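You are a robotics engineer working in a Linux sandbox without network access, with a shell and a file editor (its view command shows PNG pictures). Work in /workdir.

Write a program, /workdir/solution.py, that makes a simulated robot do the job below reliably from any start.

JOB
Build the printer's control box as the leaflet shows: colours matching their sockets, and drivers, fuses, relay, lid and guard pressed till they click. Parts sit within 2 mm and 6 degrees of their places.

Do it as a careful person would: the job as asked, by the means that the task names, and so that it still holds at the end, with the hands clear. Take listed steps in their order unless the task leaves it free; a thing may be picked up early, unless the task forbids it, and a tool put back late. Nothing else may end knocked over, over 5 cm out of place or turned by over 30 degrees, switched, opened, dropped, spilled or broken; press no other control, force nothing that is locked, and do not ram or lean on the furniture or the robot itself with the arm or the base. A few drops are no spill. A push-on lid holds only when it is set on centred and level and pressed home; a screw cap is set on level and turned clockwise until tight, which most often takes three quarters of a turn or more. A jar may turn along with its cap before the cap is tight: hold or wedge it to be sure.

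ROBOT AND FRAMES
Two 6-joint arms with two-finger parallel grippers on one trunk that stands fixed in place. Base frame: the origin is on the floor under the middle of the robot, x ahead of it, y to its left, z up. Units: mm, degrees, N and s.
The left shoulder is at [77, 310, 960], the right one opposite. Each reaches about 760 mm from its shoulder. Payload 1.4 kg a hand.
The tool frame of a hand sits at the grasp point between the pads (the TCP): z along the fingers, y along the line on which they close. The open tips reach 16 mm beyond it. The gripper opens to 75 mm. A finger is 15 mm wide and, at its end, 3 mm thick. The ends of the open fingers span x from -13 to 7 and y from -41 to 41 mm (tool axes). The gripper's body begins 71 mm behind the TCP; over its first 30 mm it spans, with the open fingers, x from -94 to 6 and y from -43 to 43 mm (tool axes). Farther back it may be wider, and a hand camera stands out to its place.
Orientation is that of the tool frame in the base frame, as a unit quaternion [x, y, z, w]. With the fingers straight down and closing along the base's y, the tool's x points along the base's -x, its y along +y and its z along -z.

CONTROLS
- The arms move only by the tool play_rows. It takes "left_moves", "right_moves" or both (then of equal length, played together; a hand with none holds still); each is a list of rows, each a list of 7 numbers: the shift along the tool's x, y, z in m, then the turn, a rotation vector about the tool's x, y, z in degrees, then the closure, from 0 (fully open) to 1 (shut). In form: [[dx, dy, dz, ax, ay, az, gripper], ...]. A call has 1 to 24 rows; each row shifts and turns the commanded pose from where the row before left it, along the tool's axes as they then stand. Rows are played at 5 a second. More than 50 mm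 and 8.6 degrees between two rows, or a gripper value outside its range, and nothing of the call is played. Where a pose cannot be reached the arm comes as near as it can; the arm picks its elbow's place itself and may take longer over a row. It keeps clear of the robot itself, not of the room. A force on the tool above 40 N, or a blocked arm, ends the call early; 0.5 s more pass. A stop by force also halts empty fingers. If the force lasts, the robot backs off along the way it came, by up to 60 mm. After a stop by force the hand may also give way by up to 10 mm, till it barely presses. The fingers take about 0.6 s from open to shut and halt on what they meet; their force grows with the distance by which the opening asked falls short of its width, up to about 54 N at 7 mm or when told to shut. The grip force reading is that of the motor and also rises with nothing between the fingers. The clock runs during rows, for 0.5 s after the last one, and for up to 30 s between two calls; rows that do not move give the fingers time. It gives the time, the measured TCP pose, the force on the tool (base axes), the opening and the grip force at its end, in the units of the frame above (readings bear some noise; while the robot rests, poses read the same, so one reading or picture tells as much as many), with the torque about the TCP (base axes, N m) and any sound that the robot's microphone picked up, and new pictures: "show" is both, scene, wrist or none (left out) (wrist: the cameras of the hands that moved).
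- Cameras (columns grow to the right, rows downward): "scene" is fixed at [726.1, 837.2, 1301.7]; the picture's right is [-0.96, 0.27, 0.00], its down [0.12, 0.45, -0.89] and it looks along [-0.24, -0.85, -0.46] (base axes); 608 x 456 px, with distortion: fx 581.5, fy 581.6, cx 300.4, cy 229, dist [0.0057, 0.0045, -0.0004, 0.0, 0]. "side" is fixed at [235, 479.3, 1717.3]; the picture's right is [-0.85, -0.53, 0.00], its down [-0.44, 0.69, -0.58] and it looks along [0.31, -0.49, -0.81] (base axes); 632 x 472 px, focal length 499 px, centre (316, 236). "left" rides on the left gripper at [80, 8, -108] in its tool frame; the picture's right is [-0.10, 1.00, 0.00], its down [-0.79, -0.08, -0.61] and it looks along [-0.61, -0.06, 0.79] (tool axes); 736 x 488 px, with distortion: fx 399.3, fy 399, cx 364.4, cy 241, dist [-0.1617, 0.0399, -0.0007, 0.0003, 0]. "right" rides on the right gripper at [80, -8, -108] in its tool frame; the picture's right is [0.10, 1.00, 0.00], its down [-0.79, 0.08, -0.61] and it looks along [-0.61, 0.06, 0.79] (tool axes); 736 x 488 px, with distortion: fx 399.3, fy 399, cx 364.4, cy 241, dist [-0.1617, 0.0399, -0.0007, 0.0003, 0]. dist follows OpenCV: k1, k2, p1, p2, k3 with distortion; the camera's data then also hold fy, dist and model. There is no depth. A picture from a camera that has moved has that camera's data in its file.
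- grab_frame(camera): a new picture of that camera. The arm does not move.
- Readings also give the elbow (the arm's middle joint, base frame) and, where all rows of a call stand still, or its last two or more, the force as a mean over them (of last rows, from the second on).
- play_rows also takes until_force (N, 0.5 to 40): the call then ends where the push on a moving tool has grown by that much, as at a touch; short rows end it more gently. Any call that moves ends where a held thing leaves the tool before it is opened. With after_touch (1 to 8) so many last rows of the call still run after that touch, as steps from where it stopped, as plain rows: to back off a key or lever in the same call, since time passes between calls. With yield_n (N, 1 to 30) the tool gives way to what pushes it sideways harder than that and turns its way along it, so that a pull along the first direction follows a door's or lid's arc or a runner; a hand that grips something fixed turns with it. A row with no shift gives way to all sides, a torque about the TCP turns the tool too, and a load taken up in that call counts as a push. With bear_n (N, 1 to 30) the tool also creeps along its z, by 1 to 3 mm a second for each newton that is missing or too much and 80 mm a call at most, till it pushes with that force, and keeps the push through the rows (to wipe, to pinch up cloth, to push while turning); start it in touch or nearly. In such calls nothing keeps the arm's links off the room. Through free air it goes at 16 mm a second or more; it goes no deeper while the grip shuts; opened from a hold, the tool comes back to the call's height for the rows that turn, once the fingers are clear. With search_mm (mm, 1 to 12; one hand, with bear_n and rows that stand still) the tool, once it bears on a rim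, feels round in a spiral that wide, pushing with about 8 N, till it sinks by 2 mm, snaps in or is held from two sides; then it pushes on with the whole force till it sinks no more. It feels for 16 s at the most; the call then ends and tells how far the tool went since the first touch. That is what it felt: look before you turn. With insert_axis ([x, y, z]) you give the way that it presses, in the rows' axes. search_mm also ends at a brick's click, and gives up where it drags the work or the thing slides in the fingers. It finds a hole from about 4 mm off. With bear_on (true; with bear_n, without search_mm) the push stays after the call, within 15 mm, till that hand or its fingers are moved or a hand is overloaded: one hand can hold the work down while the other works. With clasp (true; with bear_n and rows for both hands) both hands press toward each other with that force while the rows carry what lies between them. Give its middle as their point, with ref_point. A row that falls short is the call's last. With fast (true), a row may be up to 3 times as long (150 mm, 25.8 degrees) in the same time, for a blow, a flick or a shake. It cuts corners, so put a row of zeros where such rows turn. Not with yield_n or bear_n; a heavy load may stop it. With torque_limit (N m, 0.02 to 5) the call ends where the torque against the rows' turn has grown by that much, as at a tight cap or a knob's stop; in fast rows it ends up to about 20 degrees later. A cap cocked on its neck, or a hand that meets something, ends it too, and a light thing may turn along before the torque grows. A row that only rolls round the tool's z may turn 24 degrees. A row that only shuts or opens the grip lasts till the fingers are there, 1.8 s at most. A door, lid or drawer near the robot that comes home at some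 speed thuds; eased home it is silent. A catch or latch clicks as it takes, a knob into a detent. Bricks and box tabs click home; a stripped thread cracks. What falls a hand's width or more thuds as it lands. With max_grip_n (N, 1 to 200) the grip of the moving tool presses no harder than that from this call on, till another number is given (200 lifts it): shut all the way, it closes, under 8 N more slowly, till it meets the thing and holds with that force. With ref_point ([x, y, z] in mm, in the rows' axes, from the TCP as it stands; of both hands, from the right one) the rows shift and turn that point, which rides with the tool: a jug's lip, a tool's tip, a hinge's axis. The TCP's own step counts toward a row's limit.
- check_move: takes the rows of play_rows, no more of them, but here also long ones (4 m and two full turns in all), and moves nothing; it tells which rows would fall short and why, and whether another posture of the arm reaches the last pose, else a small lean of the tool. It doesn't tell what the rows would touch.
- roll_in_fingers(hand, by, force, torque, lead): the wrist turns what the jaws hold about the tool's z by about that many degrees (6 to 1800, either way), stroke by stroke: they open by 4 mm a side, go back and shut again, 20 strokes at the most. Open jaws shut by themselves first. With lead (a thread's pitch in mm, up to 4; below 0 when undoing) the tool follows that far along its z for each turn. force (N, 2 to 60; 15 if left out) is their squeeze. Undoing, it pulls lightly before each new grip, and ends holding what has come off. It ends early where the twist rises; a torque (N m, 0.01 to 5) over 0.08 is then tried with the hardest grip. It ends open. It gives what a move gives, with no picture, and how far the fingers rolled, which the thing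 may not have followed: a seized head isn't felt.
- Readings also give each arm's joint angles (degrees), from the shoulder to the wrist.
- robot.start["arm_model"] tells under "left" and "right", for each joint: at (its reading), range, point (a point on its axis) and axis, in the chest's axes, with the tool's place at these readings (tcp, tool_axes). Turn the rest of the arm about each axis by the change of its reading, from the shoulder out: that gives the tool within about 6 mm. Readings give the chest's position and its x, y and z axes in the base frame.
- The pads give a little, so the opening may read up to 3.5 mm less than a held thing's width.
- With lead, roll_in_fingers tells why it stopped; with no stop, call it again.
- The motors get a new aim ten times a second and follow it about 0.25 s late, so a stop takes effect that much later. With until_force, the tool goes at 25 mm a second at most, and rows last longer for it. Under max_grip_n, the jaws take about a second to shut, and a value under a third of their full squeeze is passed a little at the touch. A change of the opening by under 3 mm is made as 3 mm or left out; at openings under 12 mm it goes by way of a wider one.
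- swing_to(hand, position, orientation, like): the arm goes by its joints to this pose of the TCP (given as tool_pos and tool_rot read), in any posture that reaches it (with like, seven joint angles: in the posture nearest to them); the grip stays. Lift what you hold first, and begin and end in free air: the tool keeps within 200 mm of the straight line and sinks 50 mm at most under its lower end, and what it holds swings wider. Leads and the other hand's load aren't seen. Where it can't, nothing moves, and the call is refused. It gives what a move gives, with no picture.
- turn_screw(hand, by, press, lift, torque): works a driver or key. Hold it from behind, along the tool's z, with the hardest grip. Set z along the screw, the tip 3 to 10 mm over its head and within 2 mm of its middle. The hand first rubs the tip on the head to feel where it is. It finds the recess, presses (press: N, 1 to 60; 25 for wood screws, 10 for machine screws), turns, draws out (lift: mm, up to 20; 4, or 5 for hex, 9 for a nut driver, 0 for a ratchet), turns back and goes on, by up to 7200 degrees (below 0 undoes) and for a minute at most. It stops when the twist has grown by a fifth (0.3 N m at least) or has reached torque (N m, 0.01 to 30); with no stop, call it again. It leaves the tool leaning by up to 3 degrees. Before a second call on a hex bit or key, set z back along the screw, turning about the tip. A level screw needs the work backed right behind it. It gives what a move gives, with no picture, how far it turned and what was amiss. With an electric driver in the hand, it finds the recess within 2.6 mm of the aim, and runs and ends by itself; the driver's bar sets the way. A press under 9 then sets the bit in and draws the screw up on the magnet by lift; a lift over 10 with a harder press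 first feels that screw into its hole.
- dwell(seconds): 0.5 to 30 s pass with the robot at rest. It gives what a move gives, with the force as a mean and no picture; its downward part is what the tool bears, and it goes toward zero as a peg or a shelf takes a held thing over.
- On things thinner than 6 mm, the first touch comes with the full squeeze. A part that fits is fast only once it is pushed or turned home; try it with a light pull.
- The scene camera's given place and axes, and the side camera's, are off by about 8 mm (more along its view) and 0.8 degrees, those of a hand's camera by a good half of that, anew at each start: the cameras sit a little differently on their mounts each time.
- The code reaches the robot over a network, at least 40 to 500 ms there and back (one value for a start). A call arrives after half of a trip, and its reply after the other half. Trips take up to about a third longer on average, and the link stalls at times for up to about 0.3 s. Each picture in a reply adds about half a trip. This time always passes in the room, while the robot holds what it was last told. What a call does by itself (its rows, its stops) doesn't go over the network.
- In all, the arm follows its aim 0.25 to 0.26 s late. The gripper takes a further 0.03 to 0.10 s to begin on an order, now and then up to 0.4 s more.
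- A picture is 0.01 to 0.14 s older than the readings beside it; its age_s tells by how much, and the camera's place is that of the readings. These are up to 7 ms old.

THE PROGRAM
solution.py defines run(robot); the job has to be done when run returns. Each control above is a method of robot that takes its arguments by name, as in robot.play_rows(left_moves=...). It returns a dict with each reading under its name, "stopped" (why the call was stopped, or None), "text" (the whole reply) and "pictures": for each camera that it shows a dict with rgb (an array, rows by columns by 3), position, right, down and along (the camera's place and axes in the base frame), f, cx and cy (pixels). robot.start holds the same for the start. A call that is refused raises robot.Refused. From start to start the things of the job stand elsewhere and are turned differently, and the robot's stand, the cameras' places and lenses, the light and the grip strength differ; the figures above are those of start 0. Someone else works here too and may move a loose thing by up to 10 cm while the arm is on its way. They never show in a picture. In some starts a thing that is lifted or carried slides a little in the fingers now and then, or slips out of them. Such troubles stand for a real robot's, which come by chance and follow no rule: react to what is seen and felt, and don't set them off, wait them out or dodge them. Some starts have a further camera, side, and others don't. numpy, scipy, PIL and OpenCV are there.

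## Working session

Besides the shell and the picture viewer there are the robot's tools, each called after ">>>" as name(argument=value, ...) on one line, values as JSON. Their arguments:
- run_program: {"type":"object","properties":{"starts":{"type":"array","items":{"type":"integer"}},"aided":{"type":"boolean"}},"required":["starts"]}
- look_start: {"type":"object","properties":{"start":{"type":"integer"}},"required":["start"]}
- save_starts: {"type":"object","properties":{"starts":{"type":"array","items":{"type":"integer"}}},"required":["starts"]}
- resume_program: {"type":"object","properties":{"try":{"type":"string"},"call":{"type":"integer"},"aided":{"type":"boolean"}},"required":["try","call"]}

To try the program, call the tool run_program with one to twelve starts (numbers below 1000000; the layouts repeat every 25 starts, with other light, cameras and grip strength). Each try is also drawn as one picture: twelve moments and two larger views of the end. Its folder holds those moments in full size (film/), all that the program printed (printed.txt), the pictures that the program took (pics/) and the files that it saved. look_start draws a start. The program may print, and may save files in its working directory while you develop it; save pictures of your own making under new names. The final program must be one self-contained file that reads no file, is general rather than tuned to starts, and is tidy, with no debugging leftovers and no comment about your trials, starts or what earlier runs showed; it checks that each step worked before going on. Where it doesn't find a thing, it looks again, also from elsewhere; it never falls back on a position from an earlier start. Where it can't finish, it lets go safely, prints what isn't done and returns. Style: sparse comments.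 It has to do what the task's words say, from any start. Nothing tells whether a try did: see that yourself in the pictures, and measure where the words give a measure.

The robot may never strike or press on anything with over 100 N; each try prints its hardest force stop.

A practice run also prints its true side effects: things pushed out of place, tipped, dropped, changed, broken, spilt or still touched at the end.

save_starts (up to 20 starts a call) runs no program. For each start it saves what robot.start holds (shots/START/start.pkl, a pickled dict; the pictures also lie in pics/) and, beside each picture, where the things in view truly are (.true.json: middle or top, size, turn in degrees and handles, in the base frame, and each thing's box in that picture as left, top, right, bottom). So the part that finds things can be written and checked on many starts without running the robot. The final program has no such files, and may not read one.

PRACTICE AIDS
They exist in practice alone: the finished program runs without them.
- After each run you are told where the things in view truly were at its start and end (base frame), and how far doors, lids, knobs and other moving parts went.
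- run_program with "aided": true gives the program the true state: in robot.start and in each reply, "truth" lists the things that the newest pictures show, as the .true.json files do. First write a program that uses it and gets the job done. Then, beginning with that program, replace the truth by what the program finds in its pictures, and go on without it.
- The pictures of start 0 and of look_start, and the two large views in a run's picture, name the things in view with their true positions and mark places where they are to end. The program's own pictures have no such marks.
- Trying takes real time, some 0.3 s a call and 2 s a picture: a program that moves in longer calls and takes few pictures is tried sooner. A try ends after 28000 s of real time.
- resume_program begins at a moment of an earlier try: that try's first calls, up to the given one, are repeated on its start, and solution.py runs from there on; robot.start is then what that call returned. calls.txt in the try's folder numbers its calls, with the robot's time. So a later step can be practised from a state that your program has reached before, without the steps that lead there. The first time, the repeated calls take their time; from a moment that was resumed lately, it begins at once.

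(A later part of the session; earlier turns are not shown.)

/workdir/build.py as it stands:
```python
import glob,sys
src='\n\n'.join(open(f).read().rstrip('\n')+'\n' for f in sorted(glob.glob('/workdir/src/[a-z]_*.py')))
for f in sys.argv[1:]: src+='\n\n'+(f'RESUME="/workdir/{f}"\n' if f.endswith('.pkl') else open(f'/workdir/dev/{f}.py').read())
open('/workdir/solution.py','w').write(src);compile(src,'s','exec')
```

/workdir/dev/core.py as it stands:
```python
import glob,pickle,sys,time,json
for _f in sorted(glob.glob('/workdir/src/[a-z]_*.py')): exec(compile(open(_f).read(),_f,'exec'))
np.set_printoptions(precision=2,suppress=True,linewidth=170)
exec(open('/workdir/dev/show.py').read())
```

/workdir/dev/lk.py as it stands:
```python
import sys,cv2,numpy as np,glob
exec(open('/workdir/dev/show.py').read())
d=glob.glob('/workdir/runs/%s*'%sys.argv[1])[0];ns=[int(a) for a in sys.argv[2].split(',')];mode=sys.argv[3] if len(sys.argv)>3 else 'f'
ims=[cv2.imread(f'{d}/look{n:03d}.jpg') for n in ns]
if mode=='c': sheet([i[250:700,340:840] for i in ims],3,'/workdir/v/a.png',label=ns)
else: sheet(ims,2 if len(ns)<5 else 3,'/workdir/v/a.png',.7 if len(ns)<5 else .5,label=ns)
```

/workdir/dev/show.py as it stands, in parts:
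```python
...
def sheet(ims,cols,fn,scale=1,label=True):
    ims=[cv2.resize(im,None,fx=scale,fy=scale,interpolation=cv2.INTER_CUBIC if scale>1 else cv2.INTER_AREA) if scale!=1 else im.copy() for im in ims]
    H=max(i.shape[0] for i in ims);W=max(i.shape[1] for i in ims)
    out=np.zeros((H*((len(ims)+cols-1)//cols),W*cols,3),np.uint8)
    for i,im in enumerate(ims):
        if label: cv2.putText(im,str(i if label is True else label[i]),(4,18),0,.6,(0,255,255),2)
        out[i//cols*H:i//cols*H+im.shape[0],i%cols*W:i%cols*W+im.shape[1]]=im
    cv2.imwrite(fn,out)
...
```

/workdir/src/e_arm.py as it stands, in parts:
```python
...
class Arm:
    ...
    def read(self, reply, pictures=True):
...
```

>>> run_program(starts=[111,112,113,114,115,116,117,118,119,120,121,122])

```text
start 111: the program ran to its end; ended at 1121 s after 431 calls; force stops 0; side effects: none; picture: runs/048_start111/film.png
truly, at the start (base frame, mm): controller case middle [457.0, 36.0, 761.0], turned -151.0 degrees; main board middle [466.0, 247.0, 765.0], turned -94.0 degrees; case fan middle [450.0, -318.0, 759.0], turned -32.0 degrees; stepper driver middle [442.0, 389.0, 765.0], turned -94.0 degrees; stepper driver middle [439.0, 348.0, 765.0], turned -94.0 degrees; stepper driver middle [507.0, 384.0, 765.0], turned -94.0 degrees; stepper driver middle [503.0, 343.0, 765.0], turned -94.0 degrees; blade fuse middle [445.0, 437.0, 764.0], turned -94.0 degrees; blade fuse middle [510.0, 432.0, 764.0], turned -94.0 degrees; relay middle [546.0, -375.0, 762.0], turned 132.0 degrees; case lid middle [433.0, -141.0, 781.0], turned -41.0 degrees; fan guard middle [512.0, -272.0, 758.0], turned -87.0 degrees; red lead middle [483.0, -470.0, 752.0]; green lead middle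 [483.0, -538.0, 752.0]; lid tray middle [470.0, -237.0, 754.0], turned -87.0 degrees; blue lead middle [483.0, -606.0, 752.0]
truly, at the end (base frame, mm): controller case middle [409.0, 39.0, 761.0], turned -90.0 degrees; main board middle [409.0, 39.0, 772.0], turned -90.0 degrees; case fan middle [409.0, 39.0, 811.0], turned 0.0 degrees; stepper driver middle [430.0, 75.0, 776.0], turned -90.0 degrees; stepper driver middle [430.0, 27.0, 776.0], turned -90.0 degrees; stepper driver middle [430.0, 51.0, 776.0], turned -90.0 degrees; stepper driver middle [430.0, 3.0, 776.0], turned -90.0 degrees; blade fuse middle [389.0, 77.0, 774.0], turned -90.0 degrees; blade fuse middle [390.0, 59.0, 774.0], turned -90.0 degrees; relay middle [389.0, 7.0, 776.0], turned -90.0 degrees; case lid middle [409.0, 39.0, 795.0], turned -90.0 degrees; fan guard middle [409.0, 39.0, 821.0], turned -90.0 degrees; board tray middle [466.0, 325.0, 755.0], turned -94.0 degrees; red lead middle [483.0, -470.0, 752.0]; green lead middle [483.0, -538.0, 752.0]; lid tray middle [469.0, -236.0, 754.0], turned -87.0 degrees
truly, parts that move: brass insert slides from 0 (shut) to 3 (open) mm: 0 at the start, 0 to 0 on the way, 0 at the end
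The control box is built.

start 112: the program ran to its end; ended at 1081 s after 411 calls; force stops 0; side effects: none; picture: runs/048_start112/film.png
truly, at the start (base frame, mm): controller case middle [526.0, -32.0, 761.0], turned 159.0 degrees; main board middle [412.0, 206.0, 765.0], turned -96.0 degrees; case fan middle [435.0, -322.0, 759.0], turned -110.0 degrees; stepper driver middle [390.0, 348.0, 765.0], turned -96.0 degrees; stepper driver middle [386.0, 307.0, 765.0], turned -96.0 degrees; stepper driver middle [455.0, 342.0, 765.0], turned -96.0 degrees; stepper driver middle [451.0, 300.0, 765.0], turned -96.0 degrees; blade fuse middle [395.0, 396.0, 764.0], turned -96.0 degrees; blade fuse middle [460.0, 390.0, 764.0], turned -96.0 degrees; relay middle [472.0, -422.0, 762.0], turned -6.0 degrees; case lid middle [417.0, -209.0, 781.0], turned -88.0 degrees; fan guard middle [396.0, -421.0, 758.0], turned -169.0 degrees; lid tray middle [416.0, -287.0, 754.0], turned -88.0 degrees; board tray middle [414.0, 284.0, 755.0], turned -96.0 degrees; soldering iron middle [675.0, -240.0, 789.0], turned -90.0 degrees; battery cell middle [560.0, 490.0, 759.0], turned 0.0 degrees
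truly, at the end (base frame, mm): controller case middle [365.0, 20.0, 761.0], turned -96.0 degrees; main board middle [365.0, 20.0, 772.0], turned -96.0 degrees; case fan middle [365.0, 20.0, 811.0], turned -96.0 degrees; stepper driver middle [384.0, 6.0, 776.0], turned -96.0 degrees; stepper driver middle [382.0, -17.0, 776.0], turned -96.0 degrees; stepper driver middle [389.0, 54.0, 776.0], turned -96.0 degrees; stepper driver middle [387.0, 30.0, 776.0], turned -96.0 degrees; blade fuse middle [349.0, 60.0, 774.0], turned -96.0 degrees; blade fuse middle [347.0, 42.0, 774.0], turned -96.0 degrees; relay middle [341.0, -9.0, 776.0], turned -96.0 degrees; case lid middle [365.0, 20.0, 795.0], turned -96.0 degrees; fan guard middle [365.0, 20.0, 821.0], turned -6.0 degrees; lid tray middle [416.0, -287.0, 754.0], turned -88.0 degrees; board tray middle [414.0, 284.0, 755.0], turned -95.0 degrees; red lead middle [433.0, -520.0, 752.0]; green lead middle [433.0, -588.0, 752.0]
truly, parts that move: brass insert slides from 0 (shut) to 3 (open) mm: 0 at the start, 0 to 0 on the way, 0 at the end; test fan turns from 0 (shut) to 360 (open) degrees: 0 at the start, 0 to 0 on the way, 0 at the end; cell charger test button slides from 0 (shut) to 3 (open) mm: -0 at the start, -0 to -0 on the way, -0 at the end
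The control box is built.

start 113: the program ran to its end; ended at 1009 s after 432 calls; force stops 0; side effects: none; picture: runs/048_start113/film.png
truly, at the start (base frame, mm): controller case middle [519.0, -11.0, 761.0], turned -16.0 degrees; main board middle [466.0, 160.0, 765.0], turned -89.0 degrees; case fan middle [468.0, -369.0, 759.0], turned -43.0 degrees; stepper driver middle [429.0, 299.0, 765.0], turned -89.0 degrees; stepper driver middle [430.0, 257.0, 765.0], turned -89.0 degrees; stepper driver middle [494.0, 300.0, 765.0], turned -89.0 degrees; stepper driver middle [495.0, 258.0, 765.0], turned -89.0 degrees; blade fuse middle [429.0, 347.0, 764.0], turned -89.0 degrees; blade fuse middle [494.0, 348.0, 764.0], turned -89.0 degrees; relay middle [429.0, -422.0, 762.0], turned 131.0 degrees; case lid middle [483.0, -171.0, 781.0], turned -176.0 degrees; fan guard middle [505.0, -308.0, 758.0], turned -91.0 degrees; lid tray middle [465.0, -270.0, 754.0], turned -91.0 degrees; board tray middle [460.0, 238.0, 755.0], turned -89.0 degrees; battery cell middle [610.0, 490.0, 759.0], turned 0.0 degrees; soldering iron middle [725.0, -240.0, 789.0], turned -90.0 degrees
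truly, at the end (base frame, mm): controller case middle [402.0, 3.0, 761.0], turned -89.0 degrees; main board middle [402.0, 3.0, 772.0], turned -89.0 degrees; case fan middle [402.0, 3.0, 811.0], turned 0.0 degrees; stepper driver middle [424.0, -33.0, 776.0], turned -89.0 degrees; stepper driver middle [424.0, 15.0, 776.0], turned -89.0 degrees; stepper driver middle [424.0, -9.0, 776.0], turned -90.0 degrees; stepper driver middle [423.0, 39.0, 776.0], turned -89.0 degrees; blade fuse middle [382.0, 41.0, 774.0], turned -89.0 degrees; blade fuse middle [383.0, 23.0, 774.0], turned -89.0 degrees; relay middle [383.0, -29.0, 776.0], turned -89.0 degrees; case lid middle [402.0, 3.0, 795.0], turned -89.0 degrees; fan guard middle [402.0, 3.0, 821.0], turned 0.0 degrees; lid tray middle [465.0, -271.0, 754.0], turned -91.0 degrees; red lead middle [483.0, -520.0, 752.0]; board tray middle [460.0, 238.0, 755.0], turned -89.0 degrees; green lead middle [483.0, -588.0, 752.0]
truly, parts that move: brass insert slides from 0 (shut) to 3 (open) mm: 0 at the start, 0 to 0 on the way, 0 at the end
Again with the board: the right arm was stopped: stopped in row 7 (right hand): the held thing left the tool; the commanded pose is now the measured one.
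The control box is built.

start 114: the program ran to its end; ended at 1030 s after 371 calls; force stops 0; side effects: none; picture: runs/048_start114/film.png
truly, at the start (base frame, mm): controller case middle [418.0, -34.0, 761.0], turned 155.0 degrees; main board middle [425.0, 158.0, 765.0], turned -83.0 degrees; case fan middle [388.0, -439.0, 759.0], turned -101.0 degrees; stepper driver middle [374.0, 293.0, 765.0], turned -83.0 degrees; stepper driver middle [379.0, 251.0, 765.0], turned -83.0 degrees; stepper driver middle [438.0, 300.0, 765.0], turned -83.0 degrees; stepper driver middle [443.0, 259.0, 765.0], turned -83.0 degrees; blade fuse middle [368.0, 340.0, 764.0], turned -83.0 degrees; blade fuse middle [433.0, 348.0, 764.0], turned -83.0 degrees; relay middle [550.0, -520.0, 761.0], turned -97.0 degrees; case lid middle [435.0, -232.0, 781.0], turned -159.0 degrees; fan guard middle [396.0, -348.0, 758.0], turned 124.0 degrees; board tray middle [411.0, 235.0, 755.0], turned -83.0 degrees; lid tray middle [415.0, -327.0, 754.0], turned -88.0 degrees; brass insert middle [580.0, 290.0, 772.0], slid to 0.0 (shut 0.0, open 3.0); sensor block middle [580.0, 290.0, 761.0], turned -82.0 degrees
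truly, at the end (base frame, mm): controller case middle [355.0, -16.0, 761.0], turned -90.0 degrees; main board middle [354.0, -17.0, 772.0], turned -90.0 degrees; case fan middle [354.0, -16.0, 811.0], turned -89.0 degrees; stepper driver middle [376.0, -52.0, 776.0], turned -89.0 degrees; stepper driver middle [376.0, -28.0, 777.0], turned -90.0 degrees; stepper driver middle [376.0, -4.0, 776.0], turned -89.0 degrees; stepper driver middle [375.0, 20.0, 776.0], turned -90.0 degrees; blade fuse middle [334.0, 21.0, 774.0], turned -90.0 degrees; blade fuse middle [335.0, 3.0, 774.0], turned -90.0 degrees; relay middle [335.0, -49.0, 776.0], turned 90.0 degrees; case lid middle [355.0, -16.0, 795.0], turned -89.0 degrees; fan guard middle [355.0, -16.0, 821.0], turned -180.0 degrees; lid tray middle [415.0, -327.0, 754.0], turned -88.0 degrees; board tray middle [411.0, 235.0, 755.0], turned -83.0 degrees; red lead middle [433.0, -570.0, 752.0]; green lead middle [433.0, -638.0, 752.0]
truly, parts that move: brass insert slides from 0 (shut) to 3 (open) mm: 0 at the start, 0 to 0 on the way, 0 at the end; cell charger test button slides from 0 (shut) to 3 (open) mm: -0 at the start, -0 to -0 on the way, -0 at the end
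The control box is built.

start 115: the program ran to its end; ended at 980 s after 393 calls; force stops 0; side effects: none; picture: runs/048_start115/film.png
truly, at the start (base frame, mm): controller case middle [545.0, 95.0, 761.0], turned -173.0 degrees; main board middle [453.0, 290.0, 765.0], turned -92.0 degrees; case fan middle [423.0, -363.0, 755.0], turned 30.0 degrees; stepper driver middle [422.0, 431.0, 765.0], turned -92.0 degrees; stepper driver middle [421.0, 389.0, 765.0], turned -92.0 degrees; stepper driver middle [487.0, 429.0, 765.0], turned -92.0 degrees; stepper driver middle [486.0, 387.0, 765.0], turned -92.0 degrees; blade fuse middle [423.0, 479.0, 764.0], turned -92.0 degrees; blade fuse middle [488.0, 477.0, 764.0], turned -92.0 degrees; relay middle [421.0, -319.0, 758.0], turned 78.0 degrees; case lid middle [470.0, -65.0, 781.0], turned -90.0 degrees; fan guard middle [496.0, -211.0, 758.0], turned 135.0 degrees; lid tray middle [465.0, -143.0, 754.0], turned -90.0 degrees; board tray middle [450.0, 368.0, 755.0], turned -92.0 degrees
truly, at the end (base frame, mm): controller case middle [396.0, 99.0, 761.0], turned -89.0 degrees; main board middle [396.0, 99.0, 772.0], turned -89.0 degrees; case fan middle [396.0, 99.0, 811.0], turned 91.0 degrees; stepper driver middle [417.0, 111.0, 776.0], turned -89.0 degrees; stepper driver middle [417.0, 63.0, 776.0], turned -89.0 degrees; stepper driver middle [416.0, 135.0, 776.0], turned -89.0 degrees; stepper driver middle [417.0, 87.0, 776.0], turned -89.0 degrees; blade fuse middle [375.0, 137.0, 774.0], turned -89.0 degrees; blade fuse middle [375.0, 119.0, 774.0], turned -89.0 degrees; relay middle [376.0, 67.0, 776.0], turned -89.0 degrees; case lid middle [396.0, 99.0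, 795.0], turned -89.0 degrees; fan guard middle [396.0, 99.0, 821.0], turned -179.0 degrees; board tray middle [447.0, 367.0, 755.0], turned -91.0 degrees; red lead middle [483.0, -420.0, 752.0]; green lead middle [483.0, -488.0, 752.0]; blue lead middle [483.0, -556.0, 752.0]
truly, parts that move: brass insert slides from 0 (shut) to 3 (open) mm: 0 at the start, 0 to 0 on the way, 0 at the end
The control box is built.

start 116: the program ran to its end; ended at 597 s after 244 calls; force stops 0; side effects: none; picture: runs/048_start116/film.png
truly, at the start (base frame, mm): controller case middle [531.0, -108.0, 761.0], turned 86.0 degrees; main board middle [509.0, 107.0, 765.0], turned -89.0 degrees; case fan middle [474.0, -432.0, 759.0], turned -90.0 degrees; stepper driver middle [471.0, 246.0, 765.0], turned -89.0 degrees; stepper driver middle [472.0, 204.0, 765.0], turned -89.0 degrees; stepper driver middle [536.0, 247.0, 765.0], turned -89.0 degrees; stepper driver middle [537.0, 205.0, 765.0], turned -89.0 degrees; blade fuse middle [470.0, 294.0, 764.0], turned -89.0 degrees; blade fuse middle [535.0, 295.0, 764.0], turned -89.0 degrees; relay middle [520.0, -408.0, 762.0], turned 55.0 degrees; case lid middle [519.0, -316.0, 781.0], turned -90.0 degrees; fan guard middle [459.0, -501.0, 758.0], turned -148.0 degrees; lid tray middle [514.0, -394.0, 754.0], turned -90.0 degrees; red lead middle [533.0, -620.0, 752.0]; board tray middle [502.0, 185.0, 755.0], turned -89.0 degrees; green lead middle [533.0, -688.0, 752.0]
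truly, at the end (base frame, mm): controller case middle [451.0, -61.0, 761.0], turned -92.0 degrees; main board middle [452.0, -61.0, 772.0], turned -92.0 degrees; case fan middle [474.0, -432.0, 759.0], turned -90.0 degrees; stepper driver middle [443.0, 258.0, 765.0], turned -90.0 degrees; stepper driver middle [473.0, -50.0, 776.0], turned -91.0 degrees; stepper driver middle [470.0, -74.0, 779.0], turned -91.0 degrees; stepper driver middle [474.0, -26.0, 776.0], turned -92.0 degrees; blade fuse middle [470.0, 294.0, 764.0], turned -89.0 degrees; blade fuse middle [535.0, 295.0, 764.0], turned -89.0 degrees; relay middle [520.0, -408.0, 762.0], turned 55.0 degrees; case lid middle [519.0, -316.0, 781.0], turned -90.0 degrees; fan guard middle [459.0, -501.0, 758.0], turned -148.0 degrees; lid tray middle [514.0, -394.0, 754.0], turned -90.0 degrees; board tray middle [502.0, 185.0, 755.0], turned -89.0 degrees; red lead middle [533.0, -620.0, 752.0]; battery cell middle [660.0, 390.0, 759.0], turned 0.0 degrees
truly, parts that move: brass insert slides from 0 (shut) to 3 (open) mm: 0 at the start, 0 to 0 on the way, 0 at the end
Stopped: the driver 3 does not go home.
Not done: driver 3, driver 4, red fuse, yellow fuse, relay, lid, fan, guard

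start 117: the program ran to its end; ended at 905 s after 383 calls; force stops 0; side effects: none; picture: runs/048_start117/film.png
truly, at the start (base frame, mm): controller case middle [463.0, 45.0, 761.0], turned 28.0 degrees; main board middle [399.0, 254.0, 765.0], turned -91.0 degrees; case fan middle [379.0, -340.0, 759.0], turned -110.0 degrees; stepper driver middle [365.0, 394.0, 765.0], turned -91.0 degrees; stepper driver middle [365.0, 352.0, 765.0], turned -91.0 degrees; stepper driver middle [430.0, 394.0, 765.0], turned -91.0 degrees; stepper driver middle [430.0, 352.0, 765.0], turned -91.0 degrees; blade fuse middle [366.0, 442.0, 764.0], turned -91.0 degrees; blade fuse middle [431.0, 441.0, 764.0], turned -91.0 degrees; relay middle [363.0, -285.0, 762.0], turned -163.0 degrees; case lid middle [446.0, -158.0, 781.0], turned -19.0 degrees; fan guard middle [469.0, -275.0, 758.0], turned 87.0 degrees; red lead middle [433.0, -470.0, 752.0]; board tray middle [395.0, 332.0, 755.0], turned -91.0 degrees; green lead middle [433.0, -538.0, 752.0]; lid tray middle [422.0, -227.0, 754.0], turned -90.0 degrees
truly, at the end (base frame, mm): controller case middle [357.0, 21.0, 761.0], turned -98.0 degrees; main board middle [356.0, 21.0, 772.0], turned -98.0 degrees; case fan middle [356.0, 21.0, 811.0], turned -98.0 degrees; stepper driver middle [375.0, 6.0, 776.0], turned -98.0 degrees; stepper driver middle [372.0, -18.0, 776.0], turned -98.0 degrees; stepper driver middle [382.0, 54.0, 776.0], turned -99.0 degrees; stepper driver middle [379.0, 30.0, 776.0], turned -98.0 degrees; blade fuse middle [342.0, 62.0, 774.0], turned -98.0 degrees; blade fuse middle [339.0, 44.0, 774.0], turned -98.0 degrees; relay middle [332.0, -8.0, 776.0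], turned 82.0 degrees; case lid middle [357.0, 21.0, 795.0], turned -99.0 degrees; fan guard middle [357.0, 21.0, 821.0], turned 171.0 degrees; board tray middle [395.0, 332.0, 755.0], turned -90.0 degrees; red lead middle [433.0, -470.0, 752.0]; green lead middle [433.0, -538.0, 752.0]; lid tray middle [422.0, -227.0, 754.0], turned -90.0 degrees
truly, parts that move: brass insert slides from 0 (shut) to 3 (open) mm: 0 at the start, 0 to 0 on the way, 0 at the end; test fan turns from 0 (shut) to 360 (open) degrees: 0 at the start, 0 to 0 on the way, 0 at the end
The control box is built.

start 118: the program ran to its end; ended at 967 s after 430 calls; force stops 1, the hardest at 50 N; side effects: none; picture: runs/048_start118/film.png
truly, at the start (base frame, mm): controller case middle [600.0, -7.0, 761.0], turned -13.0 degrees; main board middle [532.0, 196.0, 765.0], turned -87.0 degrees; case fan middle [501.0, -399.0, 759.0], turned 105.0 degrees; stepper driver middle [490.0, 334.0, 765.0], turned -87.0 degrees; stepper driver middle [492.0, 292.0, 765.0], turned -87.0 degrees; stepper driver middle [555.0, 337.0, 765.0], turned -87.0 degrees; stepper driver middle [557.0, 295.0, 765.0], turned -87.0 degrees; blade fuse middle [488.0, 382.0, 764.0], turned -87.0 degrees; blade fuse middle [553.0, 385.0, 764.0], turned -87.0 degrees; relay middle [594.0, -464.0, 758.0], turned 117.0 degrees; case lid middle [527.0, -170.0, 781.0], turned 171.0 degrees; fan guard middle [543.0, -321.0, 758.0], turned 72.0 degrees; red lead middle [533.0, -520.0, 752.0]; green lead middle [533.0, -588.0, 752.0]; lid tray middle [524.0, -262.0, 754.0], turned -90.0 degrees; blue lead middle [533.0, -656.0, 752.0]
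truly, at the end (base frame, mm): controller case middle [467.0, 29.0, 761.0], turned -90.0 degrees; main board middle [467.0, 29.0, 772.0], turned -90.0 degrees; case fan middle [467.0, 28.0, 811.0], turned 179.0 degrees; stepper driver middle [488.0, 65.0, 777.0], turned -91.0 degrees; stepper driver middle [488.0, 41.0, 776.0], turned -90.0 degrees; stepper driver middle [488.0, 17.0, 776.0], turned -90.0 degrees; stepper driver middle [488.0, -7.0, 776.0], turned -90.0 degrees; blade fuse middle [447.0, 67.0, 774.0], turned -90.0 degrees; blade fuse middle [447.0, 49.0, 774.0], turned -90.0 degrees; relay middle [447.0, -3.0, 776.0], turned -91.0 degrees; case lid middle [467.0, 29.0, 795.0], turned 89.0 degrees; fan guard middle [467.0, 29.0, 821.0], turned 90.0 degrees; lid tray middle [524.0, -262.0, 754.0], turned -90.0 degrees; board tray middle [523.0, 274.0, 755.0], turned -87.0 degrees; red lead middle [533.0, -520.0, 752.0]; green lead middle [533.0, -588.0, 752.0]
truly, parts that move: brass insert slides from 0 (shut) to 3 (open) mm: 0 at the start, 0 to 0 on the way, 0 at the end
The control box is built.

start 119: the program ran to its end; ended at 1011 s after 419 calls; force stops 0; side effects: none; picture: runs/048_start119/film.png
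truly, at the start (base frame, mm): controller case middle [493.0, -100.0, 761.0], turned -89.0 degrees; main board middle [423.0, 89.0, 765.0], turned -94.0 degrees; case fan middle [363.0, -431.0, 759.0], turned 120.0 degrees; stepper driver middle [398.0, 231.0, 765.0], turned -94.0 degrees; stepper driver middle [395.0, 189.0, 765.0], turned -94.0 degrees; stepper driver middle [463.0, 227.0, 765.0], turned -94.0 degrees; stepper driver middle [460.0, 185.0, 765.0], turned -94.0 degrees; blade fuse middle [401.0, 279.0, 764.0], turned -94.0 degrees; blade fuse middle [466.0, 274.0, 764.0], turned -94.0 degrees; relay middle [402.0, -504.0, 762.0], turned -94.0 degrees; case lid middle [426.0, -277.0, 781.0], turned -92.0 degrees; fan guard middle [481.0, -489.0, 758.0], turned -17.0 degrees; lid tray middle [419.0, -354.0, 754.0], turned -92.0 degrees; battery cell middle [560.0, 390.0, 759.0], turned 0.0 degrees; battery cell middle [570.0, 425.0, 759.0], turned 0.0 degrees; pasted board middle [575.0, 500.0, 756.0], turned -86.0 degrees
truly, at the end (base frame, mm): controller case middle [362.0, -71.0, 761.0], turned -90.0 degrees; main board middle [362.0, -71.0, 772.0], turned -90.0 degrees; case fan middle [362.0, -71.0, 811.0], turned -180.0 degrees; stepper driver middle [384.0, -107.0, 776.0], turned -90.0 degrees; stepper driver middle [383.0, -83.0, 776.0], turned -90.0 degrees; stepper driver middle [383.0, -35.0, 776.0], turned -90.0 degrees; stepper driver middle [383.0, -59.0, 776.0], turned -90.0 degrees; blade fuse middle [342.0, -33.0, 774.0], turned -89.0 degrees; blade fuse middle [342.0, -51.0, 774.0], turned -90.0 degrees; relay middle [342.0, -103.0, 776.0], turned -90.0 degrees; case lid middle [362.0, -71.0, 795.0], turned -90.0 degrees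; fan guard middle [362.0, -71.0, 821.0], turned -180.0 degrees; lid tray middle [419.0, -354.0, 754.0], turned -92.0 degrees; board tray middle [424.0, 167.0, 755.0], turned -94.0 degrees; red lead middle [433.0, -620.0, 752.0]; red plug middle [524.0, -603.0, 755.0], turned 1.0 degrees
truly, parts that move: brass insert slides from 0 (shut) to 3 (open) mm: 0 at the start, 0 to 0 on the way, 0 at the end; test fan turns from 0 (shut) to 360 (open) degrees: 0 at the start, 0 to 0 on the way, 0 at the end; cell charger test button slides from 0 (shut) to 3 (open) mm: -0 at the start, -0 to -0 on the way, -0 at the end
The control box is built.

start 120: the program ran to its end; ended at 987 s after 401 calls; force stops 0; side effects: none; picture: runs/048_start120/film.png
truly, at the start (base frame, mm): controller case middle [506.0, 56.0, 761.0], turned 158.0 degrees; main board middle [430.0, 250.0, 765.0], turned -87.0 degrees; case fan middle [415.0, -333.0, 759.0], turned 97.0 degrees; stepper driver middle [387.0, 388.0, 765.0], turned -87.0 degrees; stepper driver middle [389.0, 346.0, 765.0], turned -87.0 degrees; stepper driver middle [452.0, 392.0, 765.0], turned -87.0 degrees; stepper driver middle [454.0, 350.0, 765.0], turned -87.0 degrees; blade fuse middle [384.0, 436.0, 764.0], turned -87.0 degrees; blade fuse middle [449.0, 440.0, 764.0], turned -87.0 degrees; relay middle [428.0, -249.0, 762.0], turned -140.0 degrees; case lid middle [430.0, -120.0, 781.0], turned -91.0 degrees; fan guard middle [492.0, -242.0, 758.0], turned 149.0 degrees; board tray middle [420.0, 328.0, 755.0], turned -87.0 degrees; lid tray middle [423.0, -198.0, 754.0], turned -91.0 degrees; brass insert middle [580.0, 390.0, 772.0], slid to 0.0 (shut 0.0, open 3.0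); sensor block middle [580.0, 390.0, 761.0], turned -82.0 degrees
truly, at the end (base frame, mm): controller case middle [362.0, 44.0, 761.0], turned -91.0 degrees; main board middle [362.0, 44.0, 772.0], turned -91.0 degrees; case fan middle [362.0, 43.0, 811.0], turned 89.0 degrees; stepper driver middle [382.0, 31.0, 776.0], turned -91.0 degrees; stepper driver middle [382.0, 7.0, 776.0], turned -91.0 degrees; stepper driver middle [384.0, 79.0, 776.0], turned -91.0 degrees; stepper driver middle [383.0, 55.0, 776.0], turned -91.0 degrees; blade fuse middle [343.0, 82.0, 774.0], turned -92.0 degrees; blade fuse middle [342.0, 64.0, 774.0], turned -92.0 degrees; relay middle [341.0, 12.0, 776.0], turned 88.0 degrees; case lid middle [362.0, 44.0, 795.0], turned -91.0 degrees; fan guard middle [362.0, 44.0, 821.0], turned -92.0 degrees; board tray middle [420.0, 328.0, 755.0], turned -87.0 degrees; red lead middle [433.0, -470.0, 752.0]; green lead middle [433.0, -538.0, 752.0]; red plug middle [524.0, -453.0, 755.0], turned 1.0 degrees
truly, parts that move: brass insert slides from 0 (shut) to 3 (open) mm: 0 at the start, 0 to 0 on the way, 0 at the end; test fan turns from 0 (shut) to 360 (open) degrees: 0 at the start, 0 to 0 on the way, 0 at the end
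The control box is built.

start 121: the program ran to its end; ended at 1010 s after 406 calls; force stops 0; side effects: none; picture: runs/048_start121/film.png
truly, at the start (base frame, mm): controller case middle [438.0, 4.0, 761.0], turned 96.0 degrees; main board middle [443.0, 222.0, 765.0], turned -89.0 degrees; case fan middle [363.0, -398.0, 759.0], turned 142.0 degrees; stepper driver middle [407.0, 361.0, 765.0], turned -89.0 degrees; stepper driver middle [407.0, 319.0, 765.0], turned -89.0 degrees; stepper driver middle [472.0, 362.0, 765.0], turned -89.0 degrees; stepper driver middle [472.0, 320.0, 765.0], turned -89.0 degrees; blade fuse middle [406.0, 409.0, 764.0], turned -89.0 degrees; blade fuse middle [471.0, 410.0, 764.0], turned -89.0 degrees; relay middle [529.0, -366.0, 758.0], turned 84.0 degrees; case lid middle [381.0, -226.0, 781.0], turned -78.0 degrees; fan guard middle [434.0, -377.0, 758.0], turned -24.0 degrees; board tray middle [437.0, 300.0, 755.0], turned -89.0 degrees; lid tray middle [400.0, -266.0, 754.0], turned -91.0 degrees; brass insert middle [580.0, 340.0, 772.0], slid to 0.0 (shut 0.0, open 3.0); sensor block middle [580.0, 340.0, 761.0], turned -82.0 degrees
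truly, at the end (base frame, mm): controller case middle [380.0, 12.0, 761.0], turned -113.0 degrees; main board middle [380.0, 12.0, 772.0], turned -113.0 degrees; case fan middle [380.0, 12.0, 811.0], turned 157.0 degrees; stepper driver middle [404.0, 15.0, 776.0], turned -113.0 degrees; stepper driver middle [395.0, -7.0, 776.0], turned -113.0 degrees; stepper driver middle [385.0, -29.0, 776.0], turned -114.0 degrees; stepper driver middle [414.0, 37.0, 776.0], turned -113.0 degrees; blade fuse middle [377.0, 55.0, 774.0], turned -113.0 degrees; blade fuse middle [370.0, 38.0, 774.0], turned -113.0 degrees; relay middle [350.0, -10.0, 776.0], turned -113.0 degrees; case lid middle [380.0, 12.0, 795.0], turned -113.0 degrees; fan guard middle [380.0, 12.0, 821.0], turned 67.0 degrees; board tray middle [437.0, 300.0, 755.0], turned -89.0 degrees; lid tray middle [400.0, -266.0, 754.0], turned -91.0 degrees; red lead middle [433.0, -520.0, 752.0]; green lead middle [433.0, -588.0, 752.0]
truly, parts that move: brass insert slides from 0 (shut) to 3 (open) mm: 0 at the start, 0 to 0 on the way, 0 at the end; test fan turns from 0 (shut) to 360 (open) degrees: 0 at the start, 0 to 0 on the way, 0 at the end
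The control box is built.

start 122: the program ran to its end; ended at 1057 s after 465 calls; force stops 1, the hardest at 46 N; side effects: none; picture: runs/048_start122/film.png
truly, at the start (base frame, mm): controller case middle [623.0, 58.0, 761.0], turned 72.0 degrees; main board middle [501.0, 260.0, 765.0], turned -89.0 degrees; case fan middle [461.0, -336.0, 759.0], turned 78.0 degrees; stepper driver middle [465.0, 400.0, 765.0], turned -89.0 degrees; stepper driver middle [465.0, 358.0, 765.0], turned -89.0 degrees; stepper driver middle [530.0, 400.0, 765.0], turned -89.0 degrees; stepper driver middle [530.0, 358.0, 765.0], turned -89.0 degrees; blade fuse middle [464.0, 447.0, 764.0], turned -89.0 degrees; blade fuse middle [529.0, 448.0, 764.0], turned -89.0 degrees; relay middle [496.0, -391.0, 758.0], turned -177.0 degrees; case lid middle [525.0, -214.0, 781.0], turned 7.0 degrees; fan guard middle [556.0, -322.0, 758.0], turned 52.0 degrees; board tray middle [495.0, 338.0, 755.0], turned -89.0 degrees; red lead middle [533.0, -470.0, 752.0]; green lead middle [533.0, -538.0, 752.0]; blue lead middle [533.0, -606.0, 752.0]
truly, at the end (base frame, mm): controller case middle [444.0, 28.0, 761.0], turned -90.0 degrees; main board middle [444.0, 29.0, 772.0], turned -90.0 degrees; case fan middle [444.0, 28.0, 811.0], turned 0.0 degrees; stepper driver middle [466.0, 64.0, 776.0], turned -91.0 degrees; stepper driver middle [465.0, 40.0, 776.0], turned -90.0 degrees; stepper driver middle [465.0, 16.0, 776.0], turned -90.0 degrees; stepper driver middle [465.0, -8.0, 776.0], turned -91.0 degrees; blade fuse middle [424.0, 67.0, 774.0], turned -91.0 degrees; blade fuse middle [425.0, 49.0, 774.0], turned -90.0 degrees; relay middle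 [424.0, -3.0, 776.0], turned 90.0 degrees; case lid middle [444.0, 28.0, 795.0], turned -90.0 degrees; fan guard middle [444.0, 28.0, 821.0], turned 0.0 degrees; board tray middle [495.0, 337.0, 755.0], turned -89.0 degrees; red lead middle [533.0, -470.0, 752.0]; green lead middle [533.0, -538.0, 752.0]; lid tray middle [518.0, -215.0, 754.0], turned -90.0 degrees
truly, parts that move: brass insert slides from 0 (shut) to 3 (open) mm: 0 at the start, 0 to 0 on the way, 0 at the end
The control box is built.
```

```bash
cd /workdir; cp solution.py dev/final_a.py; ls runs/048_start116; ls runs/048_start116/pics | tail -50 | tr '\n' ' '; sed -n 140,244p runs/048_start116/calls.txt | tr '\n' ';'
```

```text
calls.txt
film
film.png
pics
printed.txt
solution.py
143_left.json 143_left.png 147_left.json 147_left.png 158_left.json 158_left.png 159_left.json 159_left.png 160_left.json 160_left.png 162_left.json 162_left.png 168_left.json 168_left.png 169_left.json 169_left.png 170_left.json 170_left.png 181_left.json 181_left.png 182_left.json 182_left.png 184_left.json 184_left.png 185_left.json 185_left.png 193_left.json 193_left.png 196_left.json 196_left.png 197_left.json 197_left.png 200_left.json 200_left.png 202_left.json 202_left.png 214_left.json 214_left.png 215_left.json 215_left.png 227_left.json 227_left.png 230_left.json 230_left.png 252_left.json 252_left.png 268_left.json 268_left.png 284_left.json 284_left.png 140 408.0 s play_rows;141 409.5 s play_rows;142 411.1 s play_rows;143 412.7 s play_rows;144 414.1 s play_rows;145 415.4 s play_rows;146 418.6 s play_rows;147 424.0 s play_rows;148 427.1 s play_rows;149 430.2 s play_rows;150 431.1 s swing_to;151 432.9 s play_rows;152 434.3 s play_rows;153 435.7 s play_rows;154 437.1 s play_rows;155 438.4 s play_rows;156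 440.2 s play_rows;157 443.0 s play_rows;158 448.5 s play_rows;159 449.3 s play_rows;160 452.3 s play_rows;161 453.3 s swing_to;162 455.1 s play_rows;163 455.8 s play_rows;164 456.8 s swing_to;165 457.6 s play_rows;166 459.4 s play_rows;167 461.0 s play_rows;168 462.6 s play_rows;169 464.2 s play_rows;170 465.8 s play_rows;171 467.4 s play_rows;172 469.0 s play_rows;173 470.6 s play_rows;174 471.4 s swing_to;175 472.8 s play_rows;176 473.6 s play_rows;177 477.9 s play_rows;178 481.7 s play_rows;179 483.5 s play_rows;180 485.1 s play_rows;181 486.7 s play_rows;182 488.2 s play_rows;183 489.8 s play_rows;184 491.4 s play_rows;185 493.0 s play_rows;186 494.3 s play_rows;187 495.1 s swing_to;188 496.5 s play_rows;189 497.3 s play_rows;190 500.4 s play_rows;191 503.5 s play_rows;192 507.8 s play_rows;193 508.6 s swing_to;194 510.3 s play_rows;195 512.1 s play_rows;196 513.9 s play_rows;197 515.7 s play_rows;198 517.5 s play_rows;199 518.8 s play_rows;200 520.2 s play_rows;201 521.6 s play_rows;202 523.0 s play_rows;203 524.7 s play_rows;204 526.3 s play_rows;205 527.9 s play_rows;206 529.5 s play_rows;207 531.0 s play_rows;208 532.4 s play_rows;209 533.1 s swing_to;210 534.5 s play_rows;211 537.5 s play_rows;212 538.9 s play_rows;213 542.1 s play_rows;214 542.9 s swing_to;215 544.2 s play_rows;216 545.8 s play_rows;217 547.2 s play_rows;218 549.0 s play_rows;219 550.5 s play_rows;220 552.2 s play_rows;221 553.8 s play_rows;222 555.3 s play_rows;223 557.0 s play_rows;224 557.8 s swing_to;225 559.1 s play_rows;226 562.1 s play_rows;227 563.9 s play_rows;228 567.3 s play_rows;229 568.1 s swing_to;230 569.9 s play_rows;231 571.2 s play_rows;232 573.0 s play_rows;233 574.6 s play_rows;234 576.2 s play_rows;235 577.8 s play_rows;236 579.3 s play_rows;237 580.9 s play_rows;238 582.0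 s play_rows;239 582.8 s swing_to;240 584.1 s play_rows;241 587.1 s play_rows;242 588.5 s play_rows;243 594.5 s play_rows;244 596.7 s play_rows;
```

```bash
cd /workdir; rm -f v/a.png; python - <<'E'
import cv2,numpy as np
exec(open('/workdir/dev/show.py').read())
ns=[196,197,200,202,214,215,227,230,252,268,284]
ims=[cv2.imread('runs/048_start116/pics/%d_left.png'%n)[::-1,::-1][130:400,220:520].copy() for n in ns]
sheet(ims,4,'v/a.png',1.6,label=ns)
E
python build.py show hooks
```

```text
(no output)
```

View /workdir/v/a.png

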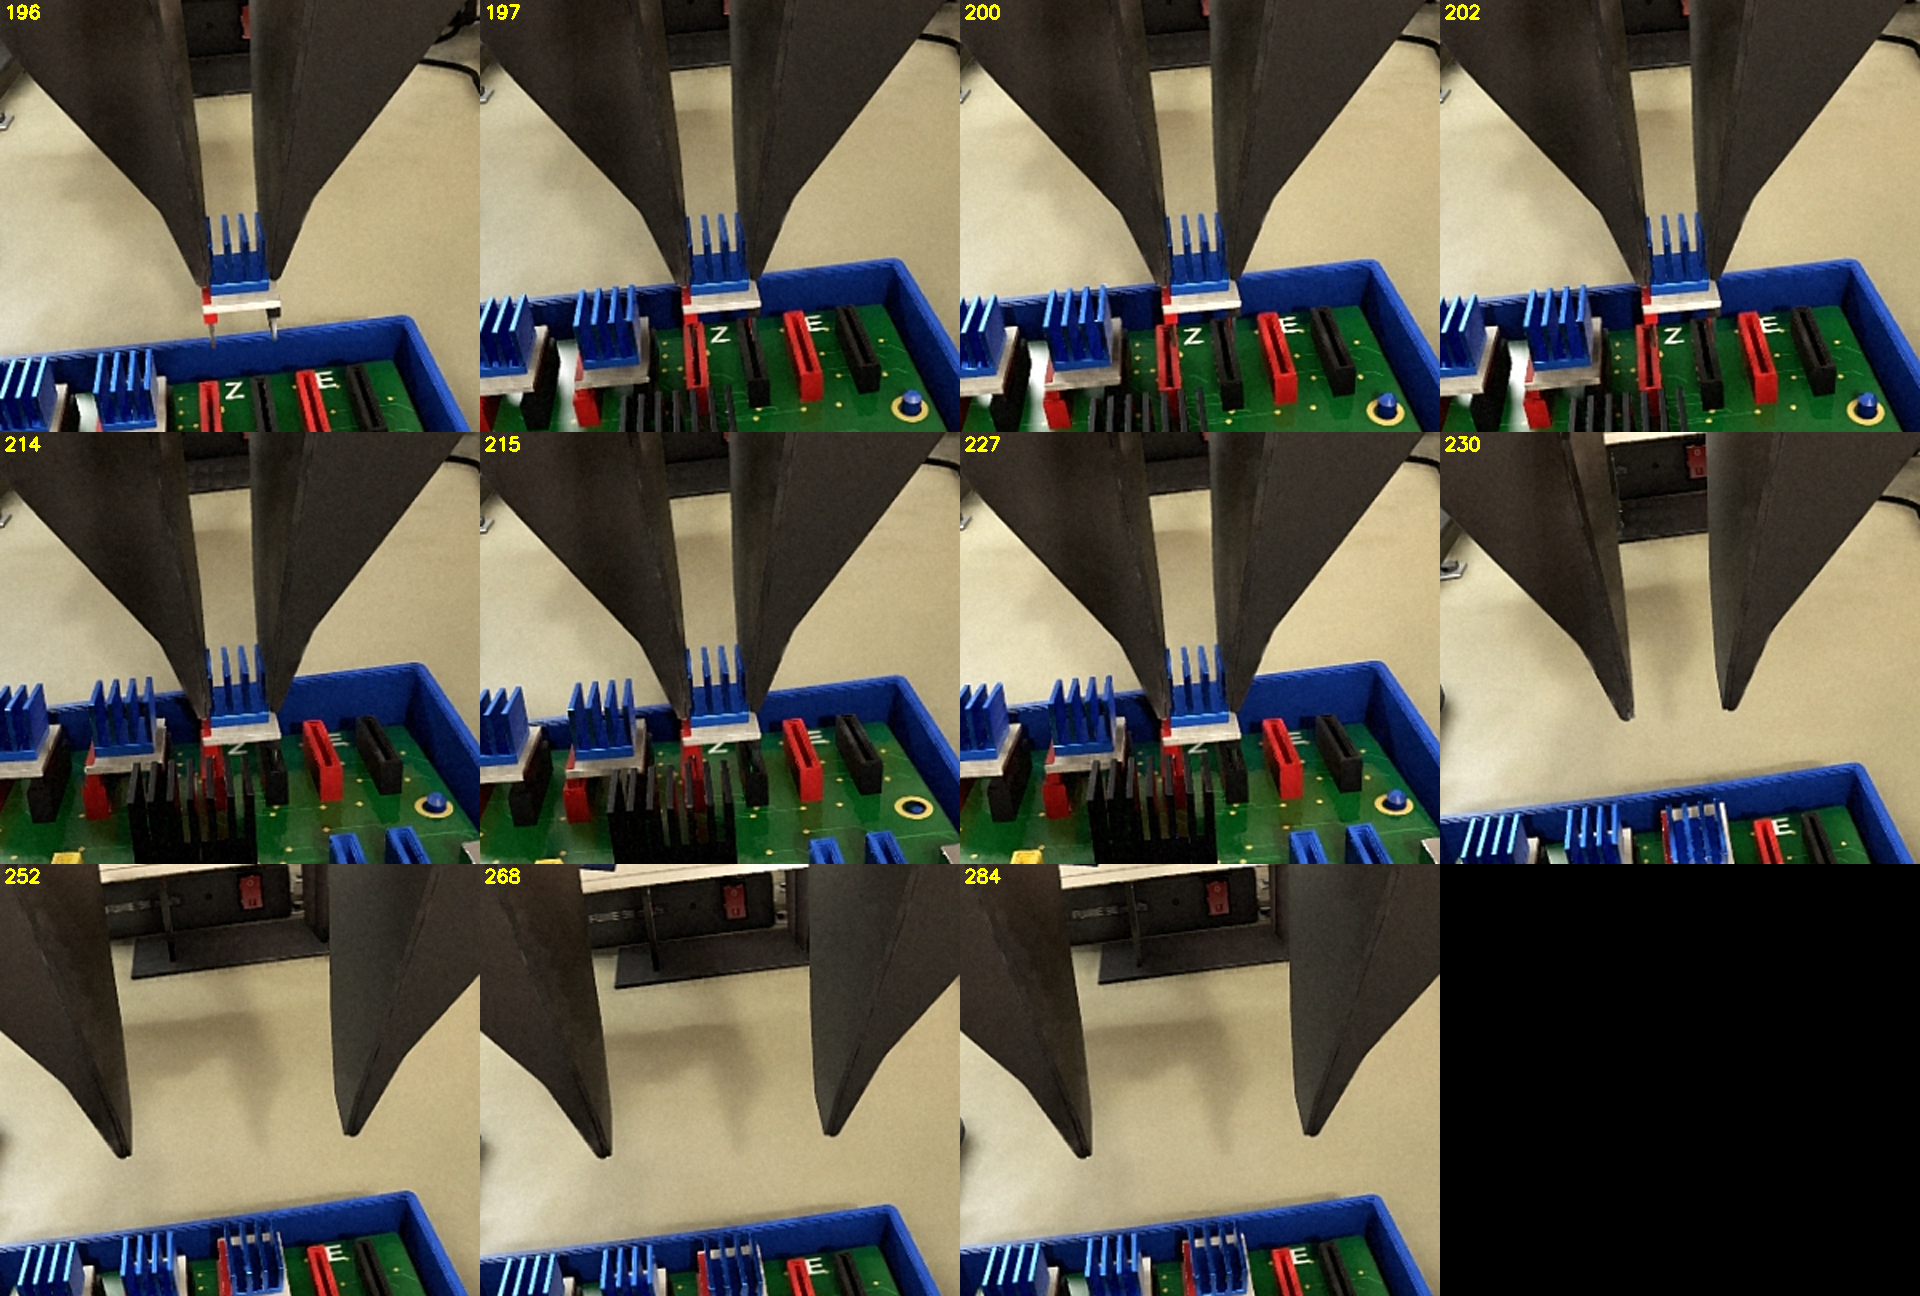

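>>> run_program(starts=[116])

```text
start 116: the program ran to its end; ended at 531 s after 127 calls; force stops 0; side effects: none; picture: runs/049_start116/film.png
truly, at the start (base frame, mm): controller case middle [531.0, -108.0, 761.0], turned 86.0 degrees; main board middle [509.0, 107.0, 765.0], turned -89.0 degrees; case fan middle [474.0, -432.0, 759.0], turned -90.0 degrees; stepper driver middle [471.0, 246.0, 765.0], turned -89.0 degrees; stepper driver middle [472.0, 204.0, 765.0], turned -89.0 degrees; stepper driver middle [536.0, 247.0, 765.0], turned -89.0 degrees; stepper driver middle [537.0, 205.0, 765.0], turned -89.0 degrees; blade fuse middle [470.0, 294.0, 764.0], turned -89.0 degrees; blade fuse middle [535.0, 295.0, 764.0], turned -89.0 degrees; relay middle [520.0, -408.0, 762.0], turned 55.0 degrees; case lid middle [519.0, -316.0, 781.0], turned -90.0 degrees; fan guard middle [459.0, -501.0, 758.0], turned -148.0 degrees; lid tray middle [514.0, -394.0, 754.0], turned -90.0 degrees; red lead middle [533.0, -620.0, 752.0]; board tray middle [502.0, 185.0, 755.0], turned -89.0 degrees; green lead middle [533.0, -688.0, 752.0]
truly, at the end (base frame, mm): controller case middle [531.0, -108.0, 761.0], turned 86.0 degrees; main board middle [509.0, 107.0, 765.0], turned -89.0 degrees; case fan middle [474.0, -432.0, 759.0], turned -90.0 degrees; stepper driver middle [471.0, 246.0, 765.0], turned -89.0 degrees; stepper driver middle [472.0, 204.0, 765.0], turned -89.0 degrees; stepper driver middle [536.0, 247.0, 765.0], turned -89.0 degrees; stepper driver middle [537.0, 205.0, 765.0], turned -89.0 degrees; blade fuse middle [470.0, 294.0, 764.0], turned -89.0 degrees; blade fuse middle [535.0, 295.0, 764.0], turned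 -89.0 degrees; relay middle [520.0, -408.0, 762.0], turned 55.0 degrees; case lid middle [519.0, -316.0, 781.0], turned -90.0 degrees; fan guard middle [459.0, -501.0, 758.0], turned -148.0 degrees; lid tray middle [514.0, -394.0, 754.0], turned -90.0 degrees; board tray middle [502.0, 185.0, 755.0], turned -89.0 degrees; red lead middle [533.0, -620.0, 752.0]; battery cell middle [660.0, 390.0, 759.0], turned 0.0 degrees
truly, parts that move: brass insert slides from 0 (shut) to 3 (open) mm: 0 at the start, 0 to 0 on the way, 0 at the end
Stopped: not found: driver 4.
Not done: board, driver 1, driver 2, driver 3, driver 4, red fuse, yellow fuse, relay, lid, fan, guard
t 531.4
```

```bash
cd /workdir; grep -v creep runs/049_start116/log.txt | cut -c1-190 | head -150
```

```text
   9.4   look000 l 
   9.4   tray [525. 180. 750.] 92
  16.2   look001 l 
  16.2   ident board [509.  92. 765.] lead 453  yaw -87 up [0. 0. 1.] cpu 2.7
  32.5   look002 r 
  32.5   ident case [ 526. -113.  764.] lead 7  yaw 89 up [-0. -0.  1.] cpu 2.5
  38.9   look003 r 
  38.9   ident case [ 531. -107.  762.] lead 8  yaw 89 up [-0. -0.  1.] cpu 3.0
  55.0   look004 l 
  55.0   ident driver 1 [527. 211. 765.] lead 32  yaw -87 up [-0.  0.  1.] cpu 6.2
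  64.9   look005 l 
  64.9   ident driver 2 [463. 207. 765.] lead 30  yaw -88 up [ 0. -0.  1.] cpu 6.0
  74.4   look006 l 
  74.4   ident driver 3 [527. 253. 765.] lead 38  yaw -87 up [-0. -0.  1.] cpu 5.3
  83.1   look007 l 
  86.7   look008 l 
  86.7   ident red fuse [455. 300. 764.] lead 12  yaw 93 up [ 0. -0.  1.] cpu 1.7
  91.5   look009 l 
  91.5   ident red fuse [455. 301. 764.] lead 17  yaw 93 up [ 0. -0.  1.] cpu 2.2
  97.4   look010 l 
  97.4   ident yellow fuse [525. 305. 764.] lead 16  yaw 93 up [0. 0. 1.] cpu 1.9
 103.2   look011 l 
 106.7   look012 l 
 110.1   look013 l 
 110.1   ident relay [460. 256. 765.] None   cpu 3.0
 116.4   look014 l 
 116.4   ident relay [461. 256. 765.] lead 21  yaw 93 up [-0.   0.9  0.5] cpu 3.7
 124.3   look015 l 
 136.7   look016 r 
 142.1   look017 r 
 155.7   look018 l 
 162.9   look019 l 
 173.7   look020 r 
 173.7   tray [ 515. -382.  750.] 91
 180.3   look021 r 
 180.3   ident lid [ 504. -304.  782.] lead 210  yaw 91 up [-0.  0.  1.] cpu 1.5
 185.8   look022 r 
 185.8   ident driver 4 [ 521. -400.  765.] None   cpu 5.3
 194.5   look023 r 
 194.5   ident driver 4 [ 521. -400.  765.] None   cpu 6.8
 204.9   look024 r 
 204.9   ident fan [ 476. -421.  758.] lead 53  yaw 1 up [ 0. -0.  1.] cpu 0.7
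 209.2   look025 r 
 209.2   ident guard [ 462. -491.  757.] lead 128  yaw 34 up [-0. -0.  1.] cpu 0.7
 214.1   look026 r 
 217.6   look027 r 
 221.2   look028 r 
 225.7   look029 r 
 237.8   look030 l 
 242.7   look031 l 
 247.6   look032 l 
 252.3   look033 l 
 264.4   look034 r 
 264.4   ident driver 4 [ 519. -402.  765.] None   cpu 5.7
 273.6   look035 r 
 273.6   ident driver 4 [ 519. -401.  765.] None   cpu 6.7
 285.6   look036 r 
 293.6   look037 l 
 302.7   look038 r 
 312.0   look039 l 
 317.1   look040 l 
 329.2   look041 r 
 329.2   ident driver 4 [ 519. -401.  765.] None   cpu 5.4
 337.8   look042 r 
 337.8   ident driver 4 [ 518. -401.  765.] None   cpu 6.8
 349.3   look043 r 
 353.6   look044 r 
 357.2   look045 r 
 361.6   look046 r 
 373.9   look047 l 
 378.9   look048 l 
 383.2   look049 l 
 388.0   look050 l 
 399.6   look051 r 
 408.8   look052 l 
 417.8   look053 r 
 427.3   look054 l 
 431.9   look055 l 
 443.5   look056 r 
 447.8   look057 r 
 452.0   look058 r 
 452.0   ident driver 4 [ 519. -400.  765.] None   cpu 4.3
 459.5   look059 r 
 459.5   ident driver 4 [ 518. -400.  765.] None   cpu 5.3
 468.8   look060 r 
 473.2   look061 r 
 484.6   look062 l 
 489.3   look063 l 
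 493.6   look064 l 
 498.4   look065 l 
 509.5   look066 r 
 518.1   look067 l 
 527.0   look068 r 
```

```bash
cd /workdir; rm -f v/a.png; python dev/lk.py 049_start116 0,7,11,12,13,14; cat dev/lib.py | head -60
```

```text
exec(open('/workdir/dev/core.py').read())
def looks(run): return allp(sorted(glob.glob('/workdir/runs/%s*/looks.pkl'%run),key=len)[0])
def err(A,B): return untwist(inv(A)@B)*[1,1,1,57.3,57.3,57.3]
class Fake: pass
def allp(fn):
    out=[];fh=open(fn,'rb')
    while 1:
        try: out.append(pickle.load(fh))
        except EOFError: return out
def job_at(run,n,L=None):
    L=L or looks(run);s=int(run.split('start')[1])%25
    r=Fake();r.start=pickle.load(open(f'/workdir/shots/{s}/start.pkl','rb'));j=Job(r);w=j.world;l=L[n]
    w.x=l['x'].copy();a=j.left if l['hand']=='left' else j.right;o=j.right if a is j.left else j.left
    o.q=o.solve(hold((270,np.sign(o.kin.base[1])*400,950),0,0));a.q=l['q'];a.width=l['width'];a.seen_at=a.q
    a.lash=min((-1,0,1),key=lambda k:(setattr(a,'lash',k),np.abs(w.where(a)-l['tool']).max())[1])
    a.mount=inv(l['tool'])@l['cam']@inv(twist(w.x[a.slot[25:]]))
    byname={t.name:t for t in w.things};byname.update(left=j.left,right=j.right)
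    for nm,(T,p) in l['things'].items():
        t=byname[nm];t.parent=byname.get(p);t.T=T if p is None else inv(l['cam'] if p in('left','right') else l['things'][p][0])@T
    if 'P' in l: w.P=l['P'].astype(float)
    return j,a,View(l['pic'])
```

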